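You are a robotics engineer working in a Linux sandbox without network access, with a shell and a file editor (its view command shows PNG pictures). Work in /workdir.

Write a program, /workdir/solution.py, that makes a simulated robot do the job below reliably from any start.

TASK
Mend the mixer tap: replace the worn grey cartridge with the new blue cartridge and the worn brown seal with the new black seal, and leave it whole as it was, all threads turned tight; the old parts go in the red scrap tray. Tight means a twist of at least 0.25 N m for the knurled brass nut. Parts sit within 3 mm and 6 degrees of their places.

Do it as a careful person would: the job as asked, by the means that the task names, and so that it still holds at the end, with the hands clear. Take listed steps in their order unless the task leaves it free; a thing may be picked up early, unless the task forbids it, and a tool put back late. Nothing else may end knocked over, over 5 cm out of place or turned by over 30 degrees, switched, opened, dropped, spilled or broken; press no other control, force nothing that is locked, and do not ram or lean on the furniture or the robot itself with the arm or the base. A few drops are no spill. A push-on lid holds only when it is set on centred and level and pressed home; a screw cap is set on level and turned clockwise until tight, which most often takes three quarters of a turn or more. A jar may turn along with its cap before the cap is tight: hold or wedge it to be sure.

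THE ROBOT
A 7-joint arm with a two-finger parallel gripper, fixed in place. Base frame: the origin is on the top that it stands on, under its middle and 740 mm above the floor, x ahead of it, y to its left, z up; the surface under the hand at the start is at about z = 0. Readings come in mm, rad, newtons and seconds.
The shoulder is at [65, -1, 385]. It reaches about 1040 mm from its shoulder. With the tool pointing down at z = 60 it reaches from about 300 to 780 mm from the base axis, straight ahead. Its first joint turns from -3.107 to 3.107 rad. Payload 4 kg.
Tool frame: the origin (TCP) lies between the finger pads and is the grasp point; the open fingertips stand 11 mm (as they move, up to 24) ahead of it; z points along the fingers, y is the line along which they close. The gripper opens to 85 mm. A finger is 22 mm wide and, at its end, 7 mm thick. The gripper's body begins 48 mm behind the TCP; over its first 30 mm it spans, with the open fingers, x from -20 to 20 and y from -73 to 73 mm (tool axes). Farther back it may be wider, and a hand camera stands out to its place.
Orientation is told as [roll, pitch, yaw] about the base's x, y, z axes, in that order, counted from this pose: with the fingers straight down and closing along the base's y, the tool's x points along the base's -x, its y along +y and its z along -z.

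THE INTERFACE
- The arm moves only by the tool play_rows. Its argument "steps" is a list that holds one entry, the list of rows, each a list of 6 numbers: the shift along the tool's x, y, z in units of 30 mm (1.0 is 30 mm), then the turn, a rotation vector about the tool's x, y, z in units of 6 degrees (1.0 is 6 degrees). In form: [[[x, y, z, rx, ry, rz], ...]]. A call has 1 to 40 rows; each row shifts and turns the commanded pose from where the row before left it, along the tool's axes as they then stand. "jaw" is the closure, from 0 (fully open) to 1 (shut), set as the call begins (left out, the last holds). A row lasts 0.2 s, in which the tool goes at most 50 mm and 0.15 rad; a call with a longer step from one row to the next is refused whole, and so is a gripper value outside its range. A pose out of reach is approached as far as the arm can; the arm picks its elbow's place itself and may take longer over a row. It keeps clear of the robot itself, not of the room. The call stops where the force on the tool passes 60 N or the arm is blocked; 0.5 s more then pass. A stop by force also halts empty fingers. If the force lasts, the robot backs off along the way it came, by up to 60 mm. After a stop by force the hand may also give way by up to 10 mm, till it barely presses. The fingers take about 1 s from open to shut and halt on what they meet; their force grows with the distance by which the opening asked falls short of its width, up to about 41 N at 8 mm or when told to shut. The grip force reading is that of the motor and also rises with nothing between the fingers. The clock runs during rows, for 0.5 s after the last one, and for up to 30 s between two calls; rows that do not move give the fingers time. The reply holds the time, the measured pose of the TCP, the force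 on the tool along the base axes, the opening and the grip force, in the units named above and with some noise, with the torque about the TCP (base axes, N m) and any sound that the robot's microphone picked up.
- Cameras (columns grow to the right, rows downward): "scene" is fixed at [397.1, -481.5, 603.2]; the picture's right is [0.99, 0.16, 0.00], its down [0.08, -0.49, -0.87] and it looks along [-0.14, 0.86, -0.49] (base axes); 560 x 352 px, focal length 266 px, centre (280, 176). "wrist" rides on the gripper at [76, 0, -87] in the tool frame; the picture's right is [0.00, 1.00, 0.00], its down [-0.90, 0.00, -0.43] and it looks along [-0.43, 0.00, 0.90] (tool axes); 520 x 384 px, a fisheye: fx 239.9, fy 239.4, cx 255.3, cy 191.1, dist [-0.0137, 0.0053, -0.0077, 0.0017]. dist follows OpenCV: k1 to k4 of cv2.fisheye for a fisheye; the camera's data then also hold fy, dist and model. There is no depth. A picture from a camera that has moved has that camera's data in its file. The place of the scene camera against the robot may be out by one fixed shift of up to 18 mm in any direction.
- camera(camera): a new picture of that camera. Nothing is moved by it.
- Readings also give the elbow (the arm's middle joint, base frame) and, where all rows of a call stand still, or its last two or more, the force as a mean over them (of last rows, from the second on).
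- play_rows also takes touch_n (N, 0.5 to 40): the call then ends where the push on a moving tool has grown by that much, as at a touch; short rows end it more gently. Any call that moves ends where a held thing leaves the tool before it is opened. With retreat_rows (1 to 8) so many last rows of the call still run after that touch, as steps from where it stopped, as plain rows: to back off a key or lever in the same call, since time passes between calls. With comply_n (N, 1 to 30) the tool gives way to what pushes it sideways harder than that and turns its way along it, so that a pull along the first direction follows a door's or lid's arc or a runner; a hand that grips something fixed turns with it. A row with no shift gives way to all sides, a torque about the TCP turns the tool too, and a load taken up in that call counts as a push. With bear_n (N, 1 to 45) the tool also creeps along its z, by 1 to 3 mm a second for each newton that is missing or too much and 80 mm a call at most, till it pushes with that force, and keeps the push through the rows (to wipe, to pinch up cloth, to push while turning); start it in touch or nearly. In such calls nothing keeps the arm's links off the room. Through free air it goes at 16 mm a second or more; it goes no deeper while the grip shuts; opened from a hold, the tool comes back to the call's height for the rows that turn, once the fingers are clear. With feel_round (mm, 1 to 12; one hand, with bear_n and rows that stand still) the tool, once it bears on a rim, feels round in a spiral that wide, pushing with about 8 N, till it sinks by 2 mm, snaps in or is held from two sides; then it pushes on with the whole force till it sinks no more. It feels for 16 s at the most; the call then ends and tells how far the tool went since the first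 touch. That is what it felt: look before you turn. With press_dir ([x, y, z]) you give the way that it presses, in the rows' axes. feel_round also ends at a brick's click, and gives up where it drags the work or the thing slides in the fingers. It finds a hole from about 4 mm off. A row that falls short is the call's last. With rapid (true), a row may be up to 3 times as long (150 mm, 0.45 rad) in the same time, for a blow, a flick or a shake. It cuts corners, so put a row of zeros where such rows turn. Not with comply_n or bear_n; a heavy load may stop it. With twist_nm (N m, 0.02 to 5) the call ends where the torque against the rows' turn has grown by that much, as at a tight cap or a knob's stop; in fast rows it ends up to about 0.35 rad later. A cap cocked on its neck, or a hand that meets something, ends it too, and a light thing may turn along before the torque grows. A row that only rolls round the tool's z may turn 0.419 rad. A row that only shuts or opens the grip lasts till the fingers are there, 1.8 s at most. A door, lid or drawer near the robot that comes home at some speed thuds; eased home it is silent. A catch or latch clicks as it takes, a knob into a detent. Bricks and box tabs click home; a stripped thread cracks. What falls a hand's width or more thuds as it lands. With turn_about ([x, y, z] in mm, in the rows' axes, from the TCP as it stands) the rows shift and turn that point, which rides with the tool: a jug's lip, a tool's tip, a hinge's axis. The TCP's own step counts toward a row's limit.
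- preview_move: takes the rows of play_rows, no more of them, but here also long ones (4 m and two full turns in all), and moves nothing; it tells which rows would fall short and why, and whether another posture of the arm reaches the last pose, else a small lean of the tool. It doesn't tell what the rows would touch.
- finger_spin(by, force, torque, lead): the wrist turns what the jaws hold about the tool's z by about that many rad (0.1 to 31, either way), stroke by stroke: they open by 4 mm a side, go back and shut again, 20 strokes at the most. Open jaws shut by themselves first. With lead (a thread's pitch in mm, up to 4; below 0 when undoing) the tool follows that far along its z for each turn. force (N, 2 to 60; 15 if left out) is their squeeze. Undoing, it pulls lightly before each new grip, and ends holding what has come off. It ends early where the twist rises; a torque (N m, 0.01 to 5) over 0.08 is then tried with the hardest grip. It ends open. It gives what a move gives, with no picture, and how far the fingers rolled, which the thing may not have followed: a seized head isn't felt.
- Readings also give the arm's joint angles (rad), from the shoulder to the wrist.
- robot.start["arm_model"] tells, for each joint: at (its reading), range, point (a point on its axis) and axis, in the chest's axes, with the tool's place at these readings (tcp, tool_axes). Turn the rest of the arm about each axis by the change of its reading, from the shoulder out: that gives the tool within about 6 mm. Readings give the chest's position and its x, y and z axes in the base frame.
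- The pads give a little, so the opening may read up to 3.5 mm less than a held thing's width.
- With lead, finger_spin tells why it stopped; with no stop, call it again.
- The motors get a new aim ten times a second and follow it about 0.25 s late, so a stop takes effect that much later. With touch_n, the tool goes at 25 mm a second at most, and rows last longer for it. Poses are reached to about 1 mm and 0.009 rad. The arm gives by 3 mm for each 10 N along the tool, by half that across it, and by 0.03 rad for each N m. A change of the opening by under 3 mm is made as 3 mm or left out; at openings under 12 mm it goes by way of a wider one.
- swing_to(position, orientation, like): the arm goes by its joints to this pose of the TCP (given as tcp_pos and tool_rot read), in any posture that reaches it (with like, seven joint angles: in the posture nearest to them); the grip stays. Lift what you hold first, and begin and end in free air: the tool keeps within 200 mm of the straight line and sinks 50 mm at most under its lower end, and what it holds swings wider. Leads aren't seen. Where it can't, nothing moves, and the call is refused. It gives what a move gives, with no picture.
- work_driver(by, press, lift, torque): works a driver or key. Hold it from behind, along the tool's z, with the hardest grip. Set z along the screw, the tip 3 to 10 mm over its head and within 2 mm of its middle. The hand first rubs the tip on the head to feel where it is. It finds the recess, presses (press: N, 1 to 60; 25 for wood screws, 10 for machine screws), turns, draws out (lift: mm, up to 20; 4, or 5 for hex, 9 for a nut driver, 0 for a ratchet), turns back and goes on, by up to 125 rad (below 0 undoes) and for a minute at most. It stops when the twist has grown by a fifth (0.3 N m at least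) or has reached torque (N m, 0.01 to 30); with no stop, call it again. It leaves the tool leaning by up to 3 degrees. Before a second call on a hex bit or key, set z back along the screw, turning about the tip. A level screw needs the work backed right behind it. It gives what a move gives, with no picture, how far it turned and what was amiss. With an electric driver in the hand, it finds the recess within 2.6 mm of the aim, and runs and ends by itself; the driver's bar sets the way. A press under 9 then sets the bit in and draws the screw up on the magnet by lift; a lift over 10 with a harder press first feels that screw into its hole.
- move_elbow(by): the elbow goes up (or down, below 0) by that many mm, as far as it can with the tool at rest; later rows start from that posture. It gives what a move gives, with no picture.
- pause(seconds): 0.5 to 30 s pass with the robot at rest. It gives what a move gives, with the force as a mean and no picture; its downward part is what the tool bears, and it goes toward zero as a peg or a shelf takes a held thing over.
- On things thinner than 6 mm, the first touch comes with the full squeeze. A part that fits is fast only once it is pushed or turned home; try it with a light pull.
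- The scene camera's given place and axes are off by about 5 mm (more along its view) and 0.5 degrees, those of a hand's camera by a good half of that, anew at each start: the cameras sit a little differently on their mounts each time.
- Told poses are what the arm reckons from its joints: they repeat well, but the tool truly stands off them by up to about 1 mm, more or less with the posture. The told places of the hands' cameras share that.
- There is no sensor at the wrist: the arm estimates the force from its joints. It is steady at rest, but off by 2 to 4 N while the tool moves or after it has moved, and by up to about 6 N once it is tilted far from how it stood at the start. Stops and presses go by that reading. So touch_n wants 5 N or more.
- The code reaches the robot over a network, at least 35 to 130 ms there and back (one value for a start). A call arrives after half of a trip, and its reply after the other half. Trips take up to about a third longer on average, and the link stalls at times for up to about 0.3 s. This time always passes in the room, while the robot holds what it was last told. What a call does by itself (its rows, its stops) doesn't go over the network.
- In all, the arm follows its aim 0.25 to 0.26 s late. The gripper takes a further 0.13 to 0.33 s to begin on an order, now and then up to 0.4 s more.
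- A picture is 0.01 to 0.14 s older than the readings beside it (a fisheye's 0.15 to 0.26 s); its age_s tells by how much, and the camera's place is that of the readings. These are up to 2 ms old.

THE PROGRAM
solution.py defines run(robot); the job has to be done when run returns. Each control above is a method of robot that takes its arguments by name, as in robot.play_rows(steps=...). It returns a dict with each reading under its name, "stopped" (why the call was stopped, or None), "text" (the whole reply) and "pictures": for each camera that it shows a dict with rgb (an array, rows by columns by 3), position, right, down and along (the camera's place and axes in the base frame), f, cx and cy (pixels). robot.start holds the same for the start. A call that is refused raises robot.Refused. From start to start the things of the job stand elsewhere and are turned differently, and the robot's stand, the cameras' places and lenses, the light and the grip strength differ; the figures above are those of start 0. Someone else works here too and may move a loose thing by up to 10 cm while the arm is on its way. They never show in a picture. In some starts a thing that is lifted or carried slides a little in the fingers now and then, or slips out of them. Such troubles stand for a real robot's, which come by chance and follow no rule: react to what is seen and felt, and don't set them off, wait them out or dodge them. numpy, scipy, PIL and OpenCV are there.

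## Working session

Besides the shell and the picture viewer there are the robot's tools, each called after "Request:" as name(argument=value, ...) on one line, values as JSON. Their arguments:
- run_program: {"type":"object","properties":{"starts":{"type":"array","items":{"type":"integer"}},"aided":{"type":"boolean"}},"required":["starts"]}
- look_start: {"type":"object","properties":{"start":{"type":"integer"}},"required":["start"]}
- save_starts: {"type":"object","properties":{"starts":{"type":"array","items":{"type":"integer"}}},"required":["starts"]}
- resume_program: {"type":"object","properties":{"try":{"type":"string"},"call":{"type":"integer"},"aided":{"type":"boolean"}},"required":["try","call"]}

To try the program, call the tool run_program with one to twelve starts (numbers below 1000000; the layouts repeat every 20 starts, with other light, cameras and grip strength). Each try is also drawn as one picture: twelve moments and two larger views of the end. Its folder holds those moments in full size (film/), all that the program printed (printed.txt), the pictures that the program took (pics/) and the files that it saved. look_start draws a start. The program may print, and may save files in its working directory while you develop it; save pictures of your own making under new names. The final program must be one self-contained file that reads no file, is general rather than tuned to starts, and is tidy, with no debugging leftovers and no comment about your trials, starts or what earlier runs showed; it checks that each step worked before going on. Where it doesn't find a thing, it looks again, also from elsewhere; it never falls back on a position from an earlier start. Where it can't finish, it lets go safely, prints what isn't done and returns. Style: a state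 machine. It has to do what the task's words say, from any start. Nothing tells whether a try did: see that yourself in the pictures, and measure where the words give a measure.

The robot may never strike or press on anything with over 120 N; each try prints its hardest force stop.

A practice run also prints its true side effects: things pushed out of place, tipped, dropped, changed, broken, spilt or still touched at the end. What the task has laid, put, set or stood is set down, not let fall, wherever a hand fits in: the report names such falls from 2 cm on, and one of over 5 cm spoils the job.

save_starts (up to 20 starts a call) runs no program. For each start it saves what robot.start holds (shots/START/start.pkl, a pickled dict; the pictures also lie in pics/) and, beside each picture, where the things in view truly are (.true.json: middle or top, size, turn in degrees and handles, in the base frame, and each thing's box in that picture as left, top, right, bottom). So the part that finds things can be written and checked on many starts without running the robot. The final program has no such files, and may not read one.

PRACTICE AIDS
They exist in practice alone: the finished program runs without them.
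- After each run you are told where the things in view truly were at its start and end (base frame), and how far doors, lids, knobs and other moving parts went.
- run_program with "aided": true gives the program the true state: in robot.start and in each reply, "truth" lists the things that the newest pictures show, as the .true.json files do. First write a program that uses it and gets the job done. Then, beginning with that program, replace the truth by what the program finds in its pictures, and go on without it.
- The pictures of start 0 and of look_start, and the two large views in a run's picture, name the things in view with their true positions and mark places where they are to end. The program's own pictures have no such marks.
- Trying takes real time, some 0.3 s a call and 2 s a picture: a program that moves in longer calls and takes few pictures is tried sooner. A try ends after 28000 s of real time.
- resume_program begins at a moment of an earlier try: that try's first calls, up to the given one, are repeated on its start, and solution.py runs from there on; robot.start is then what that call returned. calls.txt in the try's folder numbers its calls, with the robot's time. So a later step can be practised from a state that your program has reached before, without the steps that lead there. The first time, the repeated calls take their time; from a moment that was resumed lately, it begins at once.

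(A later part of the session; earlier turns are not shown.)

```bash
cd /workdir/dev; cat base.py aided2.py
```

```text
import math, pickle, json
import numpy as np
import cv2
from scipy.spatial.transform import Rotation as Rot

R0 = np.diag([-1.0, 1.0, -1.0])
def rpy2R(rpy): return Rot.from_euler('xyz', rpy).as_matrix() @ R0
def down(yaw): return rpy2R([0, 0, yaw])
def wrap(a): return (a + math.pi) % (2 * math.pi) - math.pi
def tip(w):
    y = 37.6 - (85 - w) / 2
    return 11 + (math.sqrt(57.1 ** 2 - y * y) - 43) * 13 / 14.1
def az(p): return math.atan2(p[1], p[0] - 60)

class Arm:
    def __init__(s, robot):
        s.r = robot; s.last = robot.start; s.truth = {}
        s.note(robot.start); s.cp = s.p
        q7 = s.last['joint angles'][6]
        y = s.last['tool_rot'][2]
        s.yaw = q7 - math.pi + az(s.p) + wrap(y - (q7 - math.pi + az(s.p)))
        s.tilt = np.array(s.last['tool_rot'][:2]) * (np.abs(s.last['tool_rot'][:2]).max() > 0.012)
    def sync(s):
        s.cp = s.p; s.yaw += wrap(s.last['tool_rot'][2] - s.yaw); s.tilt = np.array(s.last['tool_rot'][:2])
    def note(s, rep):
        if 'tcp_pos' in rep: s.last = rep
        for t in rep.get('truth') or []: s.truth[t['name']] = t
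        return rep
    @property
    def p(s): return np.array(s.last['tcp_pos'], float)
    @property
    def R(s): return rpy2R(s.last['tool_rot'])
    @property
    def F(s): return np.array(s.last['ft_force'], float)
    def unwrap(s, p, yaw): return az(p) - math.pi + wrap(yaw - az(p) + math.pi)
    def move(s, p, yaw=None, step=40.0, turn=0.14, hold=0, raw=False, tilt=(0, 0), **kw):
        p = np.asarray(p, float)
        yaw = s.yaw if yaw is None else yaw if raw else s.unwrap(p, yaw)
        a0, a1 = np.array([*s.tilt, s.yaw]), np.array([*tilt, yaw])
        p0 = s.cp
        n = max(1, math.ceil(max(np.linalg.norm(p - p0) / step, np.linalg.norm(a1 - a0) / turn)))
        P = [p0 + (p - p0) * i / n for i in range(n + 1)]; Rs = [rpy2R(a0 + (a1 - a0) * i / n) for i in range(n + 1)]
        rows = [[*map(float, Rs[i].T @ (P[i + 1] - P[i]) / 30), *map(float, Rot.from_matrix(Rs[i].T @ Rs[i + 1]).as_rotvec() / math.radians(6))] for i in range(n)] + [[0.0] * 6] * hold
        while rows:
            rep = s.note(s.r.play_rows(steps=[rows[:40]], **kw)); rows = rows[40:]
            if rep['stopped']: break
        if rep['stopped']:
            if 'row\'s line' in rep['stopped'] and np.linalg.norm(p - p0) > 2:
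                d = p - p0; t = (s.p - p0) @ d / (d @ d); s.cp = p0 + t * d; s.yaw = a0[2] + t * (yaw - a0[2])
            else:
                s.yaw = (s.yaw + yaw) / 2; s.sync()
        else:
            s.cp, s.yaw, s.tilt = p, yaw, np.array(tilt, float)
        return rep
    def go(s, p, yaw=None, tol=0.6, tries=3, **kw):
        s.move(p, yaw, **kw)
        for k in range(tries):
            e = s.p - s.cp; ey = wrap(s.last['tool_rot'][2] - s.yaw)
            if np.abs(e).max() < tol and abs(ey) < 0.012: break
            p, y = s.cp.copy(), s.yaw
            s.cp = s.cp + e * 0.8; s.yaw += ey * 0.8
            s.move(p, y, raw=True)
    def swing(s, p, yaw):
        yaw = s.unwrap(p, yaw); q = list(s.last['joint angles'])
        like = [az(p), 0.7, 0.0, 1.6, 0.0, 0.85, yaw + math.pi - az(p)]
        s.note(s.r.swing_to(position=[float(v) for v in p], orientation=[0.0, 0.0, float(wrap(yaw))], like=[float(v) for v in like]))
        s.cp, s.yaw, s.tilt = np.array(p, float), yaw, np.zeros(2)
    def z(s, z, **kw): return s.move([s.cp[0], s.cp[1], z], **kw)
    def jaw(s, w, n=1):
        return s.note(s.r.play_rows(steps=[[[0.0] * 6] * n], jaw=float(np.clip(1 - w / 85.0, 0, 1))))
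    def show(s, tag=''):
        l = s.last
        print(tag, 't', l['clock'], 'p', l['tcp_pos'], 'e', (s.p - s.cp).round(1), 'ey', round(wrap(l['tool_rot'][2] - s.yaw), 3), 'F', l['ft_force'], 'Tz', l['ft_torque'][2], 'w', l['width'], l['finger_force'], (l['stopped'] or '')[:45], l.get('sound', ''))
    def extra(s):
        skip = ('clock', 'tcp_pos', 'tool_rot', 'ft_', 'width', 'finger_force', 'elbow', 'chest', 'mean force', 'joint')
        print('   |', ' | '.join(l for l in s.last['text'].split('\n') if not l.startswith(skip)))
    def snap(s, name, cam='wrist'):
        rep = s.note(s.r.camera(camera=cam))
        pic = rep['pictures'][cam]
        d = dict(pic); d['tcp'] = s.last['tcp_pos']; d['rot'] = s.last['tool_rot']; d['truth'] = rep.get('truth'); d['width'] = s.last['width']; d['q'] = s.last['joint angles']
        pickle.dump(d, open(f'{name}.pkl', 'wb'))
        return pic
    def tell(s, *names):
        for t in s.last.get('truth') or []:
            if any(k in t['name'] for k in names): print('   ', t['name'], t.get('centre'), t['size'], t['yaw'], t.get('tilt'), t.get('foot_top_z'))
class Quit(Exception): pass
def run(robot):
    import builtins, traceback
    f = open('log.txt', 'w')
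    def pr(*x): builtins.print(*x, file=f, flush=True)
    try: job(robot, pr)
    except Quit: pr('QUIT')
    except Exception: pr(traceback.format_exc()); builtins.print('crash')
def job(robot, print):
    a = Arm(robot); T = a.truth
    S = T['chrome shroud']; c = np.array(S['centre']) * [1, 1, 0]; ty = math.radians(S['yaw']); Y = ty + math.pi / 2
    ex = np.array([math.cos(ty), math.sin(ty), 0]); ey = np.array([-math.sin(ty), math.cos(ty), 0]); ez = np.array([0, 0, 1.])
    at = lambda x, y, z: c + x * ex + y * ey + z * ez
    used = set()
    def snap(n, name=None):
        while n in used: n += 'x'
        used.add(n); a.snap(n)
        if name:
            t = [t for t in a.last['truth'] if t['name'] == name]
            return t[0] if t else None
    def rel(t):
        if t is None: return None
        return (a.R.T @ (np.array(t['centre']) - a.p)).round(1).tolist(), t['tilt'], round(math.degrees(wrap(math.radians(t['yaw']) + math.pi / 2 - a.last['tool_rot'][2])))
    def lost(name, tag):
        if a.last['stopped'] and 'left the tool' in a.last['stopped'] or a.last['width'] < 5:
            print('  LOST', tag, a.last['stopped'], 'at', ((a.p - c) @ np.array([ex, ey, ez]).T).round(), [l for l in a.last['text'].split('\n') if 'sound' in l or 'heard' in l])
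            a.jaw(85); a.z(220); robot.pause(seconds=2); a.snap(tag + '_lostS', 'scene'); snap(tag + '_lost'); t = T[name]
            print('     lies', ((np.array(t['centre']) - c) @ np.array([ex, ey, ez]).T).round(), 'tilt', t['tilt'], 'yaw', t['yaw'] - S['yaw'], t['foot_top_z'])
            if t['tilt'] > 8 or t['foot_top_z'][0] > 5 or t['foot_top_z'][0] < -5: raise Quit
            return True
    def carry(name, tag, xy, zs, high):
        r0 = rel(snap(tag + '_grip', name))
        a.z(high, step=10)
        if lost(name, tag + '_lift'): return False
        r1 = rel(snap(tag + '_up', name))
        a.move([xy[0], xy[1], high], Y)
        if lost(name, tag + '_move'): return False
        a.move([xy[0], xy[1], zs], Y)
        if lost(name, tag + '_lower'): return False
        a.go([xy[0], xy[1], zs], Y); r2 = rel(snap(tag + '_over', name))
        if lost(name, tag + '_hold'): return False
        big = r0 and r2 and (np.abs(np.array(r0[0]) - r2[0]).max() > 2 or abs(r0[1] - r2[1]) > 2)
        print('  SLID' if big else '', tag, 't', a.last['clock'], r0, r1, r2, 'w', a.last['width'])
        return True
    def pick(name, tag, z, w, own):
        t = T[name]; P = np.array(t['centre']) * [1, 1, 0]
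        a.z(185); a.move(P + [0, 0, 185], Y); a.swing(a.cp, Y); a.jaw(w + 20)
        for k in range(3):
            t = snap(f'{tag}_look{k}', name) or t; Q = np.array(t['centre']) * [1, 1, 0]; yaw = math.radians(t['yaw']) + math.pi / 2 if own else Y
            moved = np.linalg.norm(Q - P) > 3
            if moved or t['tilt']: print('  MOVED', tag, k, (Q - P).round(), t['yaw'] - S['yaw'], t['tilt'])
            P = Q.copy()
            if 'handle' in tag: Q = Q + 31.3 * np.array([math.cos(yaw), math.sin(yaw), 0])
            if k and not moved: break
            a.move(Q + [0, 0, a.cp[2]], yaw); a.go(Q + [0, 0, 105 if 'cart' in tag else t['foot_top_z'][1] + 50], yaw)
        z += t['foot_top_z'][0]
        a.move(Q + [0, 0, z + 4]); a.go(Q + [0, 0, z]); a.jaw(0 if tag != 'seal' or S['yaw'] % 2 else 19, 2)
    def take_off(name, tag, z, w, spot, foot, high):
        a.jaw(w + 20); a.move(at(0, 0, 185), Y); a.swing(a.cp, Y); a.go(at(0, 0, 150 if tag != 'handle' else 170), Y); snap(tag + '_tap'); a.z(z); a.go(at(0, 0, z)); a.jaw(0)
        if tag == 'nut':
            y0 = a.yaw; sg = 1 if y0 + math.pi - az(c) < 0 else 0; lo = y0 - math.pi * (1 - sg)
            for i in range(9):
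                if i or not sg: a.jaw(60); a.move(at(0, 0, z), lo, raw=True, turn=0.41); a.go(at(0, 0, z), lo, raw=True, tries=1); a.jaw(0)
                z += 0.75 * (i < 8); a.move(at(0, 0, z), lo + math.pi, raw=True, turn=0.3)
            a.move(at(0, 0, z + 8), lo + math.pi, raw=True, step=3); a.move(at(0, 0, z + 12), y0, raw=True, turn=0.3)
        if tag == 'oldseal':
            a.z(130, step=4); a.jaw(42); a.z(118); a.go(at(0, 0, 118)); a.jaw(0)
        while not carry(name, tag, spot, foot + 20, high): pick(name, tag, foot - 4 * ('old' in tag), w, 'handle' in tag)
        a.z(foot - 10, touch_n=7, step=2); a.z(a.p[2] + 0.3); a.jaw(w + 20); a.z(90 if w > 24 else 110); t = snap(tag + '_parked', name); a.z(185)
    def put_on(name, tag, z, w, seat, push, own=False):
        pick(name, tag, z, w, own)
        while not carry(name, tag + '_on', c, {'cart': 148, 'seal': 156, 'ring': 156, 'nut': 160, 'shroud': 160, 'handle': 158}[tag], 170): pick(name, tag, z, w, own)
        a.z(seat - push, step=3, hold=2); print('   seated', round(a.p[2] - seat, 1), a.last['ft_force'], a.last['width'], a.last['stopped'] or '')
        if a.p[2] - seat > 6: snap(tag + '_stuck'); raise Quit
        a.z(a.p[2] - 0.5)
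        if tag == 'nut':
            y0 = a.yaw; z = 105; lo = y0 if y0 + math.pi - az(c) < 0 else y0 - math.pi
            for i in range(9):
                a.jaw(60); a.move(at(0, 0, z), lo + math.pi, raw=True, turn=0.41); a.go(at(0, 0, z), lo + math.pi, raw=True, tries=1); a.jaw(0)
                z -= .75 * (i < 8); a.move(at(0, 0, z - 0.5), lo + (0 if i < 8 else math.pi - 0.3), raw=True, turn=0.3 if i < 8 else 0.03)
                if i > 6: print('   Tz', a.last['ft_torque'][2], 'crack' in a.last['text'])
            a.jaw(65); a.go(at(0, 0, z), y0, raw=True, turn=0.4)
        a.jaw(w + 20); a.z(150 if tag != 'handle' else 175); t = snap(tag + '_done', name); print('   done', t and ((np.array(t['centre']) - c).tolist(), t['yaw'] - S['yaw'], t['tilt'])); a.z(185)
    a.z(max(a.p[2], 340)); a.move(at(0, -60, 340), Y); a.swing(a.cp, Y); snap('over0'); a.snap('scene0', 'scene')
    k = 0
    for z, yaws in ((260, (0, 2)), (165, (2, 3, 1, 0))):
        a.move(at(0, 0, z)); 
        for j in yaws:
            y = Y + j * math.pi / 2; tw = a.unwrap(a.cp, y) + math.pi - az(a.cp)
            if abs(tw) > 2.8: y -= math.copysign(abs(tw) - 2.8, tw)
            a.swing(at(0, 0, z), y); snap(f'cal{k}'); k += 1
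    far = 1 if (c @ ex) > 0 else 0
    take_off('mixer handle', 'handle', 131, 42, at(150 if far else 120, -170, 0), 25, 165)
    take_off('chrome shroud', 'shroud', 97, 51, at(60 if far else 30, -180, 0), 29, 165)
    take_off('knurled brass nut', 'nut', 99, 45, at(-25 if far else -60, -190, 0), 30, 165)
    take_off('pressure ring', 'ring', 116, 35, at(50, -270, 0), 25, 160)
    take_off('worn brown seal', 'oldseal', 108, 33, at(165, -20, 0), 29, 160)
    take_off('worn grey cartridge', 'oldcart', 112, 23, at(215, -20, 0), 63, 155)
    a.move(at(0, 0, 185)); a.z(140); snap('empty'); a.z(185)
    put_on('new blue cartridge', 'cart', 59, 23, 112, 8, True)
    put_on('new black seal', 'seal', 24.8, 33, 108, 10)
    put_on('pressure ring', 'ring', 25, 35, 116, 5)
    put_on('knurled brass nut', 'nut', 30, 45, 105, 4)
    put_on('chrome shroud', 'shroud', 29, 51, 97, 8)
    put_on('mixer handle', 'handle', 26, 42, 132, 7, True)
    a.z(280); snap('end')
```

View /workdir/start0/pics/000_wrist.png

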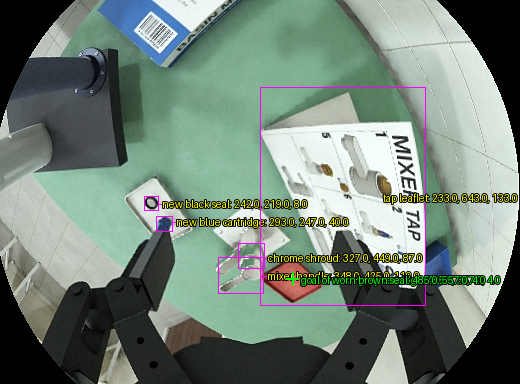

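View /workdir/start0/pics/000_scene.png

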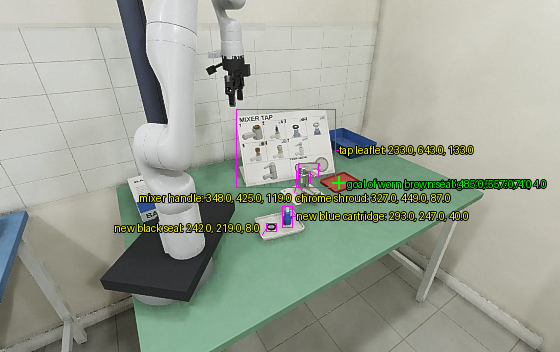

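```bash
cd /workdir/dev; cat tools.py v1.py v2.py t9.py t7.py e13.py; ls ../runs; ls ../runs/016_start9 | tr '\n' ' '; ls ../shots/0
```

```text
import pickle, numpy as np, cv2, math, sys
from PIL import Image
def load(p): return pickle.load(open(p,'rb'))
def project(pic, P):
    P=np.asarray(P,float); d=P-pic['position']
    x,y,z=d@pic['right'],d@pic['down'],d@pic['along']
    if pic.get('model')=='fisheye':
        r=np.hypot(x,y); th=np.arctan2(r,z); k=pic['dist']; t2=th*th
        td=th*(1+t2*(k[0]+t2*(k[1]+t2*(k[2]+t2*k[3])))); s=td/np.maximum(r,1e-9)
        return np.stack([pic['f']*x*s+pic['cx'],pic['fy']*y*s+pic['cy']],-1)
    return np.stack([pic['f']*x/z+pic['cx'],pic['f']*y/z+pic['cy']],-1)
def plane(pic,o,ex,ey,w,h,s):
    u,v=np.meshgrid((np.arange(int(w*s))+.5)/s-w/2,(np.arange(int(h*s))+.5)/s-h/2)
    P=np.asarray(o)+u[...,None]*np.asarray(ex)+v[...,None]*np.asarray(ey)
    q=project(pic,P).astype(np.float32)
    return cv2.remap(pic['rgb'],q[...,0],q[...,1],cv2.INTER_CUBIC)
def sheet(ims,cols,path):
    h=max(i.shape[0] for i in ims); w=max(i.shape[1] for i in ims)
    M=np.zeros((h*((len(ims)+cols-1)//cols),w*cols,3),np.uint8)
    for k,i in enumerate(ims):
        if i.ndim==2: i=np.dstack([i]*3)
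        M[k//cols*h:k//cols*h+i.shape[0],k%cols*w:k%cols*w+i.shape[1]]=i
    Image.fromarray(M).save(path)
def crop(pic,box,s):
    return cv2.resize(pic['rgb'][box[1]:box[3],box[0]:box[2]],None,fx=s,fy=s,interpolation=cv2.INTER_CUBIC)
from tools import *
import sys
d=sys.argv[1]; names=sys.argv[2].split(','); cols=int(sys.argv[3]) if len(sys.argv)>3 else 3
sheet([load(f'../runs/{d}/{n}.pkl')['rgb'] for n in names],cols,'/tmp/a.png')
from tools import *
import sys
box=eval(sys.argv[1]); s=float(sys.argv[2]); cols=int(sys.argv[3])
ims=[]
for a in sys.argv[4:]:
    d,names=a.split(':')
    for n in names.split(','): ims.append(crop(load(f'../runs/{d}/{n}.pkl'),box,s))
sheet(ims,cols,'/tmp/a.png')
import os; os.environ['PARTS']='p_head p_shape p_view p_find'
from lab import *
exec(open('parts0.py').read())
from multiprocessing import Pool
cv2.setNumThreads(1)
def job(a):
    d,k=a; part=PARTS[k]
    try: V=[getv(d,f'{k}_w{i}') for i in (1,2)]
    except FileNotFoundError: return
    t=V[0].truth.get(NAMES[k]) or V[1].truth.get(NAMES[k])
    if not t or t['centre'][2]<0: return
    c=np.array(t['centre']); t0=time.time()
    s,p=identify(part,V,np.array([c[0]+7,c[1]-6,2]),22)
    if p is None: return f'{d} {k} none',None,None
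    e=apply(p,part.middle)-c
    return f"{d[4:]} {k:8s} s {s:.2f} err {e.round(1)} tilt {math.degrees(tilt_of(p)):.0f} / {t['tilt']} {time.time()-t0:.1f}s"+('  <<<<' if np.abs(e).max()>3.5 or min(abs(math.degrees(tilt_of(p))-t['tilt']),abs(180*part.two_faced-math.degrees(tilt_of(p))-t['tilt']))>10 else ''),[draw(v,part.shape,p,43.4 if k!='handle' else 65,1.5 if k!='handle' else 1) for v in V],(d,k,p)
jobs=[(d,k) for k in PARTS for d in CAL if d[:3] in ('017','019')]
with Pool(2) as P: R=[r for r in P.map(job,jobs) if r]
for r in R: print(r[0])
sheet([i for r in R if r[1] for i in r[1]],12,'/tmp/a.png')
pickle.dump([r[2] for r in R if r[2] and '<<' not in r[0]],open('fallen.pkl','wb'))
from lab import *
exec(open('shapes0.py').read())
ims=[]
for k in ('cart','seal','ring','nut','shroud','handle'):
    sh=mk(k)
    for d in FULL:
        for n in ('look0','look1'):
            v=getv(d,f'{k}_{n}'); t=v.truth.get(NAMES[k])
            if not t: continue
            p0=truepose(t,sh); p0[2,3]=t['foot_top_z'][0]
            f=lambda x: frame(p0[:3,3]+[x[0],x[1],0],turn(x[2]*Z)@p0[:3,:3])
            t0=time.time(); x=fit_outline(sh,[v],f,np.array([3,3,.1]))
            sc=edge_scores(sh,[v],f(x))
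            print(k,d[4:],n,(v.tool[:3,:3].T@[x[0],x[1],0])[:2],round(math.degrees(x[2]),1),'n',len(sc),'s %.2f'%sc.mean(),'%.2fs'%(time.time()-t0),end=' | ')
            if d in (FULL[2],FULL[4]): ims.append(draw(v,sh,f(x),*( (26,5) if n=='look0' and k!='handle' else (43.4,3) if k!='handle' or n=='look0' else (87,1.5))))
        print()
sheet(ims,6,'/tmp/a.png')
def run(robot):
    import builtins, traceback
    f = open('log.txt', 'w')
    def pr(*x): builtins.print(*x, file=f, flush=True)
    try: job(robot, pr)
    except Exception: pr(traceback.format_exc()); builtins.print('crash')
def job(robot, print):
    a = Arm(robot); T = a.truth
    S = T['chrome shroud']; c = np.array(S['centre']) * [1, 1, 0]; ty = math.radians(S['yaw']); Y = ty + math.pi / 2
    rng = np.random.default_rng(int(abs(c[0] * c[1])))
    ex = np.array([math.cos(ty), math.sin(ty), 0]); ey = np.array([-math.sin(ty), math.cos(ty), 0]); ez = np.array([0, 0, 1.])
    at = lambda x, y, z: c + x * ex + y * ey + z * ez
    def elbow(tag):
        try: a.swing(a.cp, a.yaw)
        except robot.Refused as e: print('  swing refused', tag, a.last['joint angles'], a.p)
    def within(P):
        d = P - [60, 0, P[2]]; r = np.linalg.norm(d); return P + d / r * (np.clip(r, 270, 690) - r)
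    a.z(max(a.p[2], 340)); a.move(at(0, -60, 340), Y); elbow('start'); a.move(a.cp, hold=1); a.snap('over0'); a.snap('scene0', 'scene')
    k = 0; sg = 1 if a.yaw + math.pi - az(c) < 0 else -1
    for z, yaws in ((260, (0, 2)), (165, (2, 1, -0.4, 0))):
        for j in yaws:
            a.move(at(0, 0, z), Y + sg * j * math.pi / 2, turn=0.14)
            if k in (1, 2, 5): elbow(k)
            a.move(a.cp, hold=1); a.snap(f'cal{k}'); k += 1
    def drop(name, tag, n):
        ang = -math.pi * ((n * 3) % 8 + .5) / 8; r = rng.uniform(110, 260) if -2.6 < ang < -0.5 else rng.uniform(60, 110); high = rng.uniform(90, 165) if r > 130 else 165
        D = at(r * math.cos(ang), r * math.sin(ang), 165); a.z(170, step=10); a.move(D, Y); a.move([D[0], D[1], high], Y, tilt=rng.uniform(-.25, .25, 2), hold=1); a.snap(tag + '_tilted'); a.jaw(85, 2); robot.pause(seconds=2)
        a.move(within(D + [0, 0, 95]), Y, hold=1); a.snap(tag + '_w0'); t = T[name]; P = np.array(t['centre']) * [1, 1, 0]
        print(tag, 'dropped at', round(r * math.cos(ang)), round(r * math.sin(ang)), round(high), 'lies', ((np.array(t['centre']) - c) @ np.array([ex, ey, ez]).T).round(), 'tilt', t['tilt'], 'yaw', t['yaw'], t['foot_top_z'])
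        if (P - c) @ ey > 20: P = P - ((P - c) @ ey - 20) * ey
        for k, dy in enumerate((0, 2.1 * sg)):
            a.move(within(P + [0, 0, 170]), Y + dy, turn=0.14, hold=1); a.snap(f'{tag}_w{k + 1}')
        a.move(at(0, 0, 185), Y); elbow(tag)
    for n, (name, tag, z, w) in enumerate([('mixer handle', 'handle', 131, 42), ('chrome shroud', 'shroud', 97, 51), ('knurled brass nut', 'nut', 99, 45), ('pressure ring', 'ring', 116, 35), ('worn brown seal', 'oldseal', 108, 33), ('worn grey cartridge', 'oldcart', 112, 23)]):
        a.jaw(w + 20); a.go(at(0, 0, 165), Y); a.z(z); a.go(at(0, 0, z)); a.jaw(0)
        if tag == 'nut':
            y0 = a.yaw; lo = y0 - math.pi * (sg < 0)
            for i in range(9):
                if i or sg < 0: a.jaw(60); a.move(at(0, 0, z), lo, raw=True, turn=0.41); a.go(at(0, 0, z), lo, raw=True, tries=1); a.jaw(0)
                z += 0.75 * (i < 8); a.move(at(0, 0, z), lo + math.pi, raw=True, turn=0.3)
            a.move(at(0, 0, z + 8), lo + math.pi, raw=True, step=3); a.move(at(0, 0, z + 12), y0, raw=True, turn=0.3)
        if tag == 'oldseal':
            a.z(130, step=4); a.jaw(42); a.z(118); a.go(at(0, 0, 118)); a.jaw(0)
        drop(name, tag, n + int(c[0]))
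    for n, (name, tag, z, w) in enumerate([('new blue cartridge', 'cart', 59, 23), ('new black seal', 'seal', 24.8, 33)]):
        a.move(at(-100, -60, 250), Y); a.snap(tag + '_before'); t = T[name]; P = np.array(t['centre']) * [1, 1, 0]
        if t['tilt'] > 5 or np.linalg.norm(P - within(P)) > 15: continue
        a.move(P + [0, 0, 150], Y); a.jaw(w + 20); a.z(z + t['foot_top_z'][0] + 5, touch_n=20); a.go(P + [0, 0, z + t['foot_top_z'][0]]); a.jaw(0)
        drop(name, tag, n + 6 + int(c[0]))
    print(robot.preview_move(steps=[[[0, 0, 1, 0, 0, 0], [20, 0, 0, 0, 0, 0], [-40, 0, 0, 0, 0, 0]]]))
002_start3
003_start3
004_start3
005_start3
006_start3
007_start3
008_start3
009_start3
010_start3
011_start3
012_start3
013_start3
014_start0
014_start1
014_start2
014_start4
014_start5
014_start6
015_start0
016_start1
016_start10
016_start15
016_start2
016_start4
016_start5
016_start6
016_start9
017_start9
018_start23
018_start27
018_start28
018_start31
018_start32
018_start33
018_start34
018_start36
018_start37
018_start38
019_start23
019_start27
019_start28
019_start31
019_start32
019_start33
019_start34
019_start36
019_start37
019_start38
cal0.pkl cal1.pkl cal2.pkl cal3.pkl cal4.pkl cal5.pkl calls.txt cart_done.pkl cart_look0.pkl cart_look1.pkl cart_on_grip.pkl cart_on_over.pkl cart_on_up.pkl empty.pkl end.pkl film film.png handle_done.pkl handle_grip.pkl handle_look0.pkl handle_look1.pkl handle_on_grip.pkl handle_on_over.pkl handle_on_up.pkl handle_over.pkl handle_parked.pkl handle_tap.pkl handle_up.pkl log.txt nut_done.pkl nut_grip.pkl nut_look0.pkl nut_look1.pkl nut_on_grip.pkl nut_on_over.pkl nut_on_up.pkl nut_over.pkl nut_parked.pkl nut_tap.pkl nut_up.pkl oldcart_grip.pkl oldcart_over.pkl oldcart_parked.pkl oldcart_tap.pkl oldcart_up.pkl oldseal_grip.pkl oldseal_over.pkl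 oldseal_parked.pkl oldseal_tap.pkl oldseal_up.pkl over0.pkl pics printed.txt ring_done.pkl ring_grip.pkl ring_look0.pkl ring_look1.pkl ring_on_grip.pkl ring_on_over.pkl ring_on_up.pkl ring_over.pkl ring_parked.pkl ring_tap.pkl ring_up.pkl scene0.pkl seal_done.pkl seal_look0.pkl seal_look1.pkl seal_on_grip.pkl seal_on_over.pkl seal_on_up.pkl shroud_done.pkl shroud_grip.pkl shroud_look0.pkl shroud_look1.pkl shroud_on_grip.pkl shroud_on_over.pkl shroud_on_up.pkl shroud_over.pkl shroud_parked.pkl shroud_tap.pkl shroud_up.pkl solution.py pics
start.pkl
```

```bash
cd /workdir/dev; python v1.py 016_start9 over0,cal0,cal1,cal2,cal3,cal5,handle_grip,shroud_tap,nut_tap 3; cp /tmp/a.png /tmp/b.png; python v1.py 015_start0 cart_on_up,cart_on_over,cart_done,seal_on_up,seal_on_over,seal_done,ring_on_up,ring_on_over,nut_on_over 3
```

```text
(no output)
```

View /tmp/b.png

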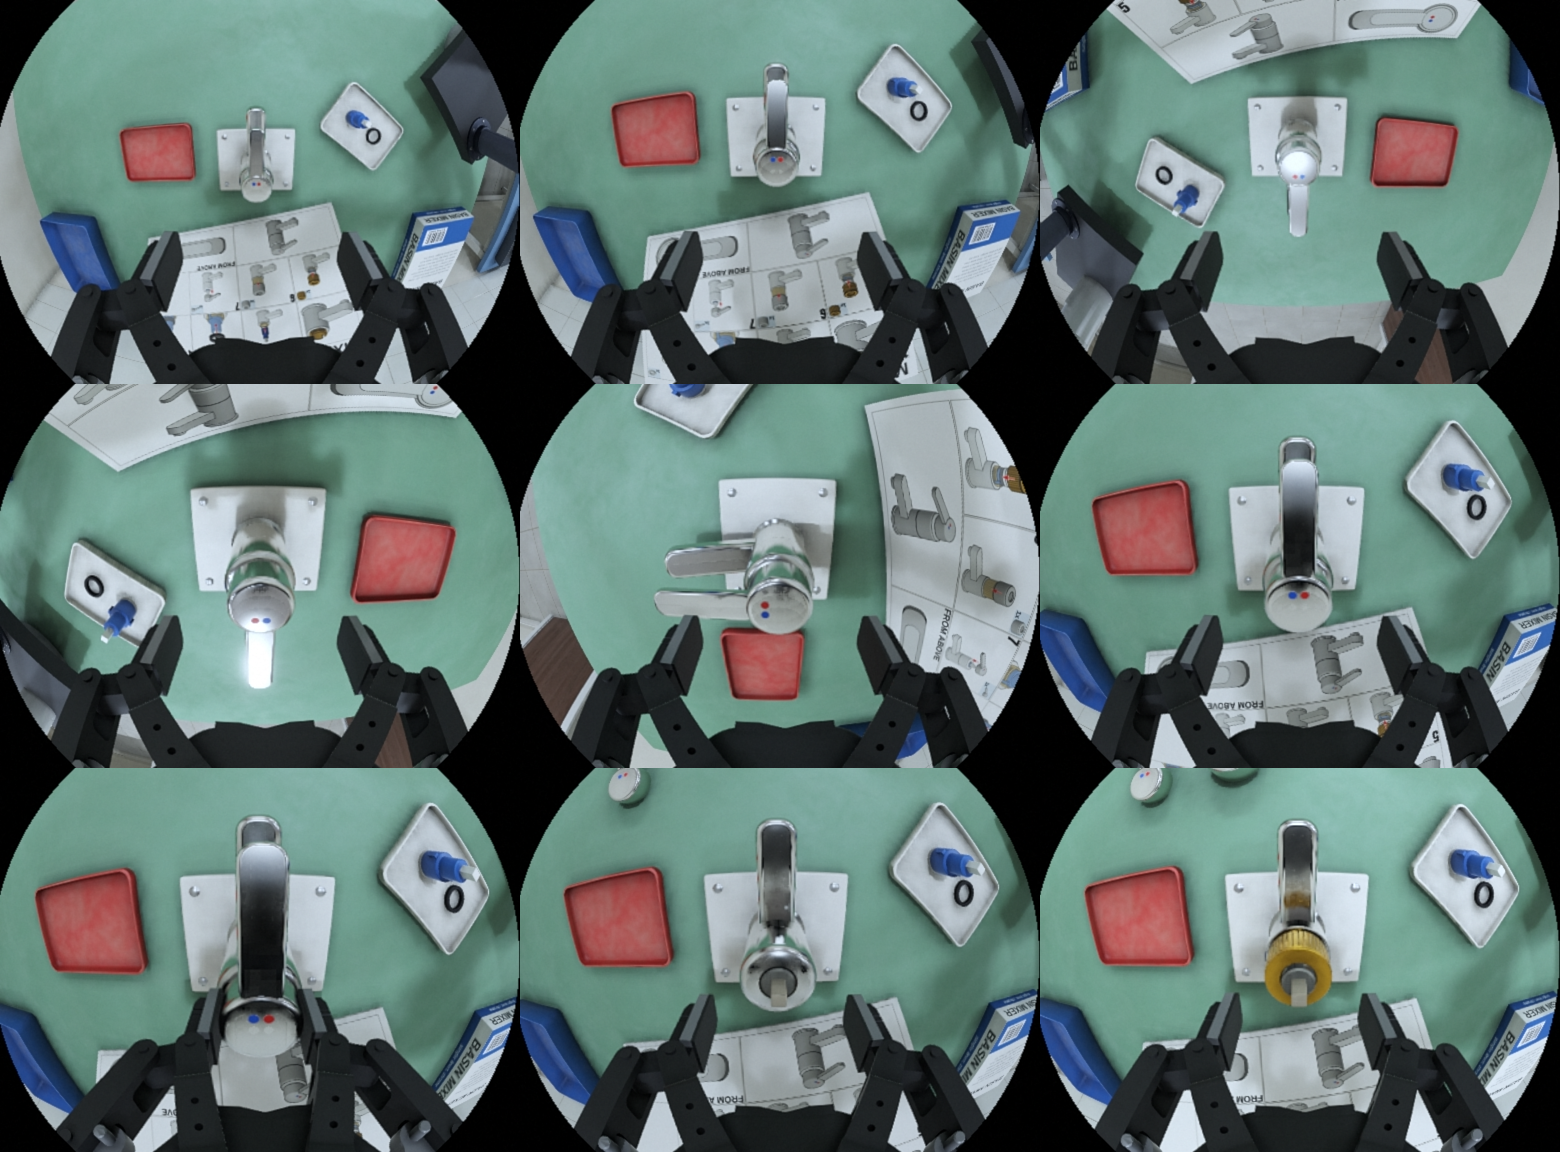

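View /tmp/a.png

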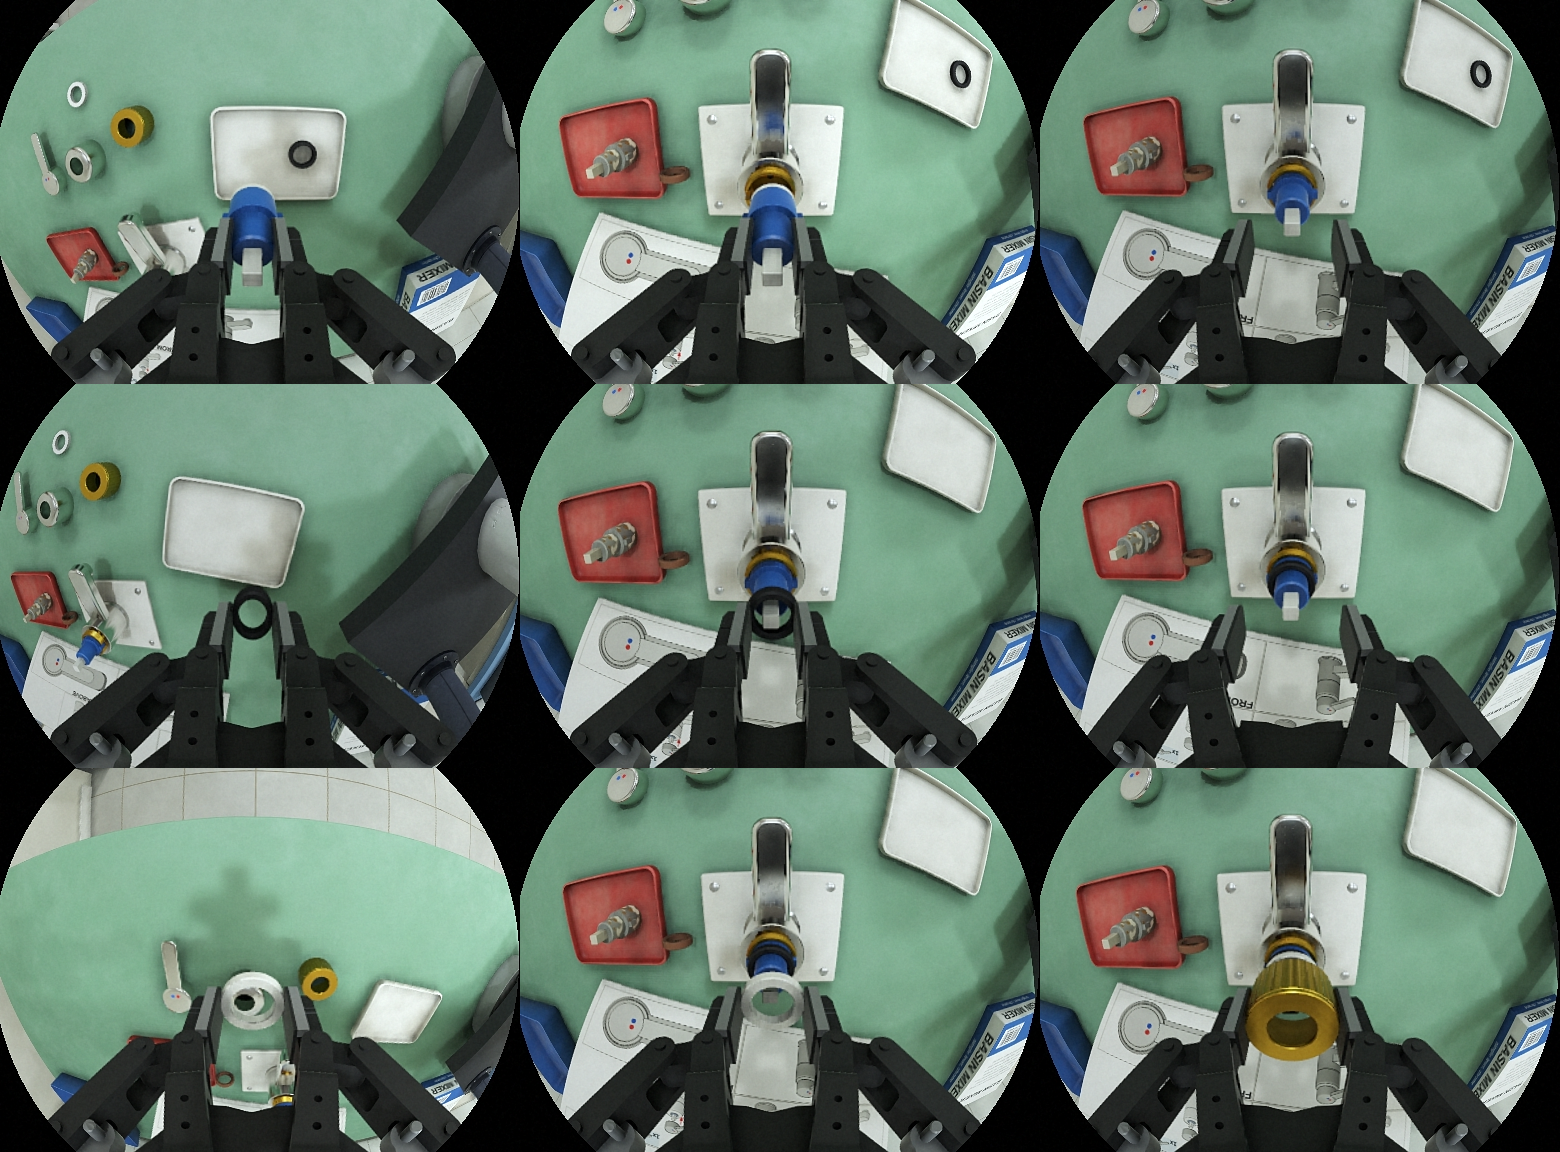

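```bash
cd /workdir/runs; grep -A1 -E "LOST|SLID|MOVED" 01[4-6]_*/log.txt | cut -c1-260; echo; cat 016_start9/log.txt | cut -c1-200; sed -n 1,12p 016_start9/calls.txt | cut -c1-200
```

```text
016_start1/log.txt:  SLID oldseal t 247.0 ([-0.1, 0.2, 9.4], 5, 0) ([-0.2, 0.2, 12.6], 4, 0) ([-1.1, 0.2, 12.2], 5, 0) w 15.6
016_start1/log.txt- oldcart t 269.0 ([-0.3, -0.3, 22.3], 1, 0) ([-0.6, -0.3, 22.5], 1, 0) ([-0.3, -0.7, 22.2], 1, 0) w 22.0
--
016_start10/log.txt:  SLID oldseal t 255.5 ([-1.2, -0.2, 9.9], 17, -1) ([-1.1, 0.1, 14.4], 17, -1) ([-0.9, 0.4, 14.5], 17, -1) w 16.3
016_start10/log.txt- oldcart t 280.6 ([0.5, -0.1, 20.8], 2, 0) ([-0.3, -0.1, 21.7], 1, 0) ([-0.2, -0.2, 21.8], 1, 6) w 22.1
--
016_start15/log.txt:  LOST handle_move stopped in row 6: the held thing left the tool; the commanded pose is now the measured one at [ 135. -153.  164.] []
016_start15/log.txt-     lies [81. 53. 13.] tilt 0 yaw -99.0 [0.0, 25.0]
--
016_start15/log.txt:  SLID oldseal t 268.6 ([-0.3, 0.5, 9.3], 7, 0) ([-0.0, -0.0, 10.3], 20, -2) ([0.8, -0.3, 10.4], 20, -2) w 16.1
016_start15/log.txt- oldcart t 289.1 ([-0.2, 0.2, 20.8], 2, 0) ([-0.3, -0.1, 21.2], 1, 0) ([-0.2, -0.0, 21.2], 0, -6) w 21.6
--
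016_start2/log.txt:  SLID oldseal t 252.1 ([1.1, -0.2, 8.5], 6, 0) ([1.8, 0.1, 10.2], 17, 0) ([1.7, 0.1, 10.5], 17, 0) w 16.3
016_start2/log.txt- oldcart t 273.8 ([0.3, -0.7, 21.8], 2, 0) ([0.4, -0.1, 22.4], 2, 0) ([0.3, -0.1, 22.8], 2, 0) w 22.1
--
016_start2/log.txt:  MOVED ring 1 [-74.  66.   0.] 5.0 0
016_start2/log.txt- ring_on t 372.1 ([-0.3, -0.1, 20.8], 0, 5) ([-0.1, 0.1, 21.4], 0, 5) ([-0.3, 0.4, 21.3], 0, 5) w 34.8
--
016_start4/log.txt:  SLID oldseal t 259.2 ([-0.6, 0.7, 8.6], 7, 0) ([-0.3, 0.3, 11.8], 9, 0) ([-1.1, 0.0, 12.5], 9, -1) w 16.0
016_start4/log.txt- oldcart t 281.9 ([-0.0, 0.1, 22.6], 1, -1) ([-0.2, 0.3, 22.6], 1, -1) ([0.6, 0.8, 22.3], 1, -1) w 22.0
--
016_start5/log.txt:  SLID oldseal t 238.2 ([-1.1, -0.0, 9.8], 6, 0) ([-0.8, -0.6, 13.9], 9, -3) ([-1.0, 0.1, 14.1], 9, -3) w 16.5
016_start5/log.txt- oldcart t 259.2 ([-0.4, 0.3, 23.5], 1, 0) ([-0.8, -0.1, 22.9], 1, 0) ([-1.1, -0.2, 22.5], 1, 0) w 22.0
--
016_start6/log.txt:  LOST handle_move stopped in row 6: the held thing left the tool; the commanded pose is now the measured one at [ 134. -153.  164.] ['heard: thud']
016_start6/log.txt-     lies [ 210. -166.   16.] tilt 90 yaw -127.0 [-12.0, 45.0]
--
016_start9/log.txt:  SLID oldseal t 268.4 ([0.7, 0.9, 13.1], 1, 0) ([0.7, 1.1, 15.7], 1, 0) ([0.5, 1.2, 15.9], 1, 0) w 15.7
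016_start9/log.txt- oldcart t 296.1 ([0.5, 0.9, 22.5], 2, 1) ([0.5, 0.3, 21.9], 2, 1) ([0.4, 0.8, 21.9], 2, 1) w 22.0

 handle t 60.0 ([31.3, 0.3, 12.2], 1, 0) ([31.6, 0.6, 12.4], 2, 0) ([31.1, 0.7, 12.1], 2, 0) w 41.9
 shroud t 86.0 ([0.9, 0.4, 10.5], 0, 1) ([0.1, 0.2, 10.2], 0, 1) ([0.3, 0.5, 10.4], 0, 0) w 50.8
 nut t 205.6 ([0.7, -0.2, 13.8], 0, 0) ([0.2, -0.0, 13.7], 0, 0) ([-0.1, 0.6, 14.4], 0, -1) w 44.8
 ring t 236.0 ([-0.2, 0.1, 20.9], 0, 0) ([-0.1, 0.9, 21.2], 0, 0) ([-0.5, 1.3, 21.9], 0, 0) w 34.7
  SLID oldseal t 268.4 ([0.7, 0.9, 13.1], 1, 0) ([0.7, 1.1, 15.7], 1, 0) ([0.5, 1.2, 15.9], 1, 0) w 15.7
 oldcart t 296.1 ([0.5, 0.9, 22.5], 2, 1) ([0.5, 0.3, 21.9], 2, 1) ([0.4, 0.8, 21.9], 2, 1) w 22.0
 cart_on t 334.0 ([0.2, 0.4, 23.0], 0, 0) ([0.0, -0.3, 23.0], 0, 0) ([0.0, 0.4, 23.5], 0, 0) w 22.0
   seated 0.3 [-1.7, -4.2, 15.2] 22.0 
   done ([0.0, 0.0, 89.0], 0.0, 0)
 seal_on t 360.7 ([0.2, 0.1, 21.2], 0, -34) ([-0.2, 0.9, 21.0], 0, -34) ([-0.5, 0.6, 21.5], 0, -34) w 19.3
   seated -0.1 [-1.1, -4.3, 16.8] 32.8 
   done ([0.0, 0.0, 87.0], -33.0, 0)
 ring_on t 391.5 ([-0.3, 0.9, 20.8], 0, 1) ([0.4, 0.4, 21.2], 0, 1) ([0.0, 0.2, 21.5], 0, 1) w 34.7
   seated -0.4 [-1.2, -1.5, 8.4] 34.7 
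   done ([1.0, -1.0, 95.0], 1.0, 0)
 nut_on t 417.5 ([-0.5, 1.1, 13.9], 0, -1) ([-0.4, 0.4, 13.7], 0, -1) ([-0.3, -0.1, 13.9], 0, -1) w 44.8
   seated 5.9 [-4.0, -4.4, 17.4] 44.5 
   Tz 0.01 False
   Tz 0.07 False
   done ([0.0, 0.0, 86.0], -30.0, 0)
 shroud_on t 550.8 ([-0.6, 0.8, 10.4], 0, 0) ([-0.5, 0.4, 10.7], 0, 0) ([-0.1, 1.1, 10.1], 0, 0) w 50.8
   seated 0.2 [0.0, -3.3, 16.9] 50.8 
   done ([0.0, 0.0, 87.0], 0.0, 0)
 handle_on t 582.3 ([31.8, 0.1, 13.2], 0, 1) ([31.6, 0.5, 13.9], 0, 1) ([31.7, 0.2, 12.7], 0, 1) w 41.9
   seated 0.5 [-1.6, -2.0, 13.1] 41.9 
   done ([21.0, -24.0, 119.0], 0.0, 2)
1 1.3 s play_rows
2 7.7 s play_rows
3 9.8 s swing_to
4 9.9 s camera
5 10.0 s camera
6 11.2 s play_rows
7 12.5 s swing_to
8 12.6 s camera
9 22.5 s swing_to
10 22.6 s camera
11 23.9 s play_rows
12 24.8 s swing_to
```

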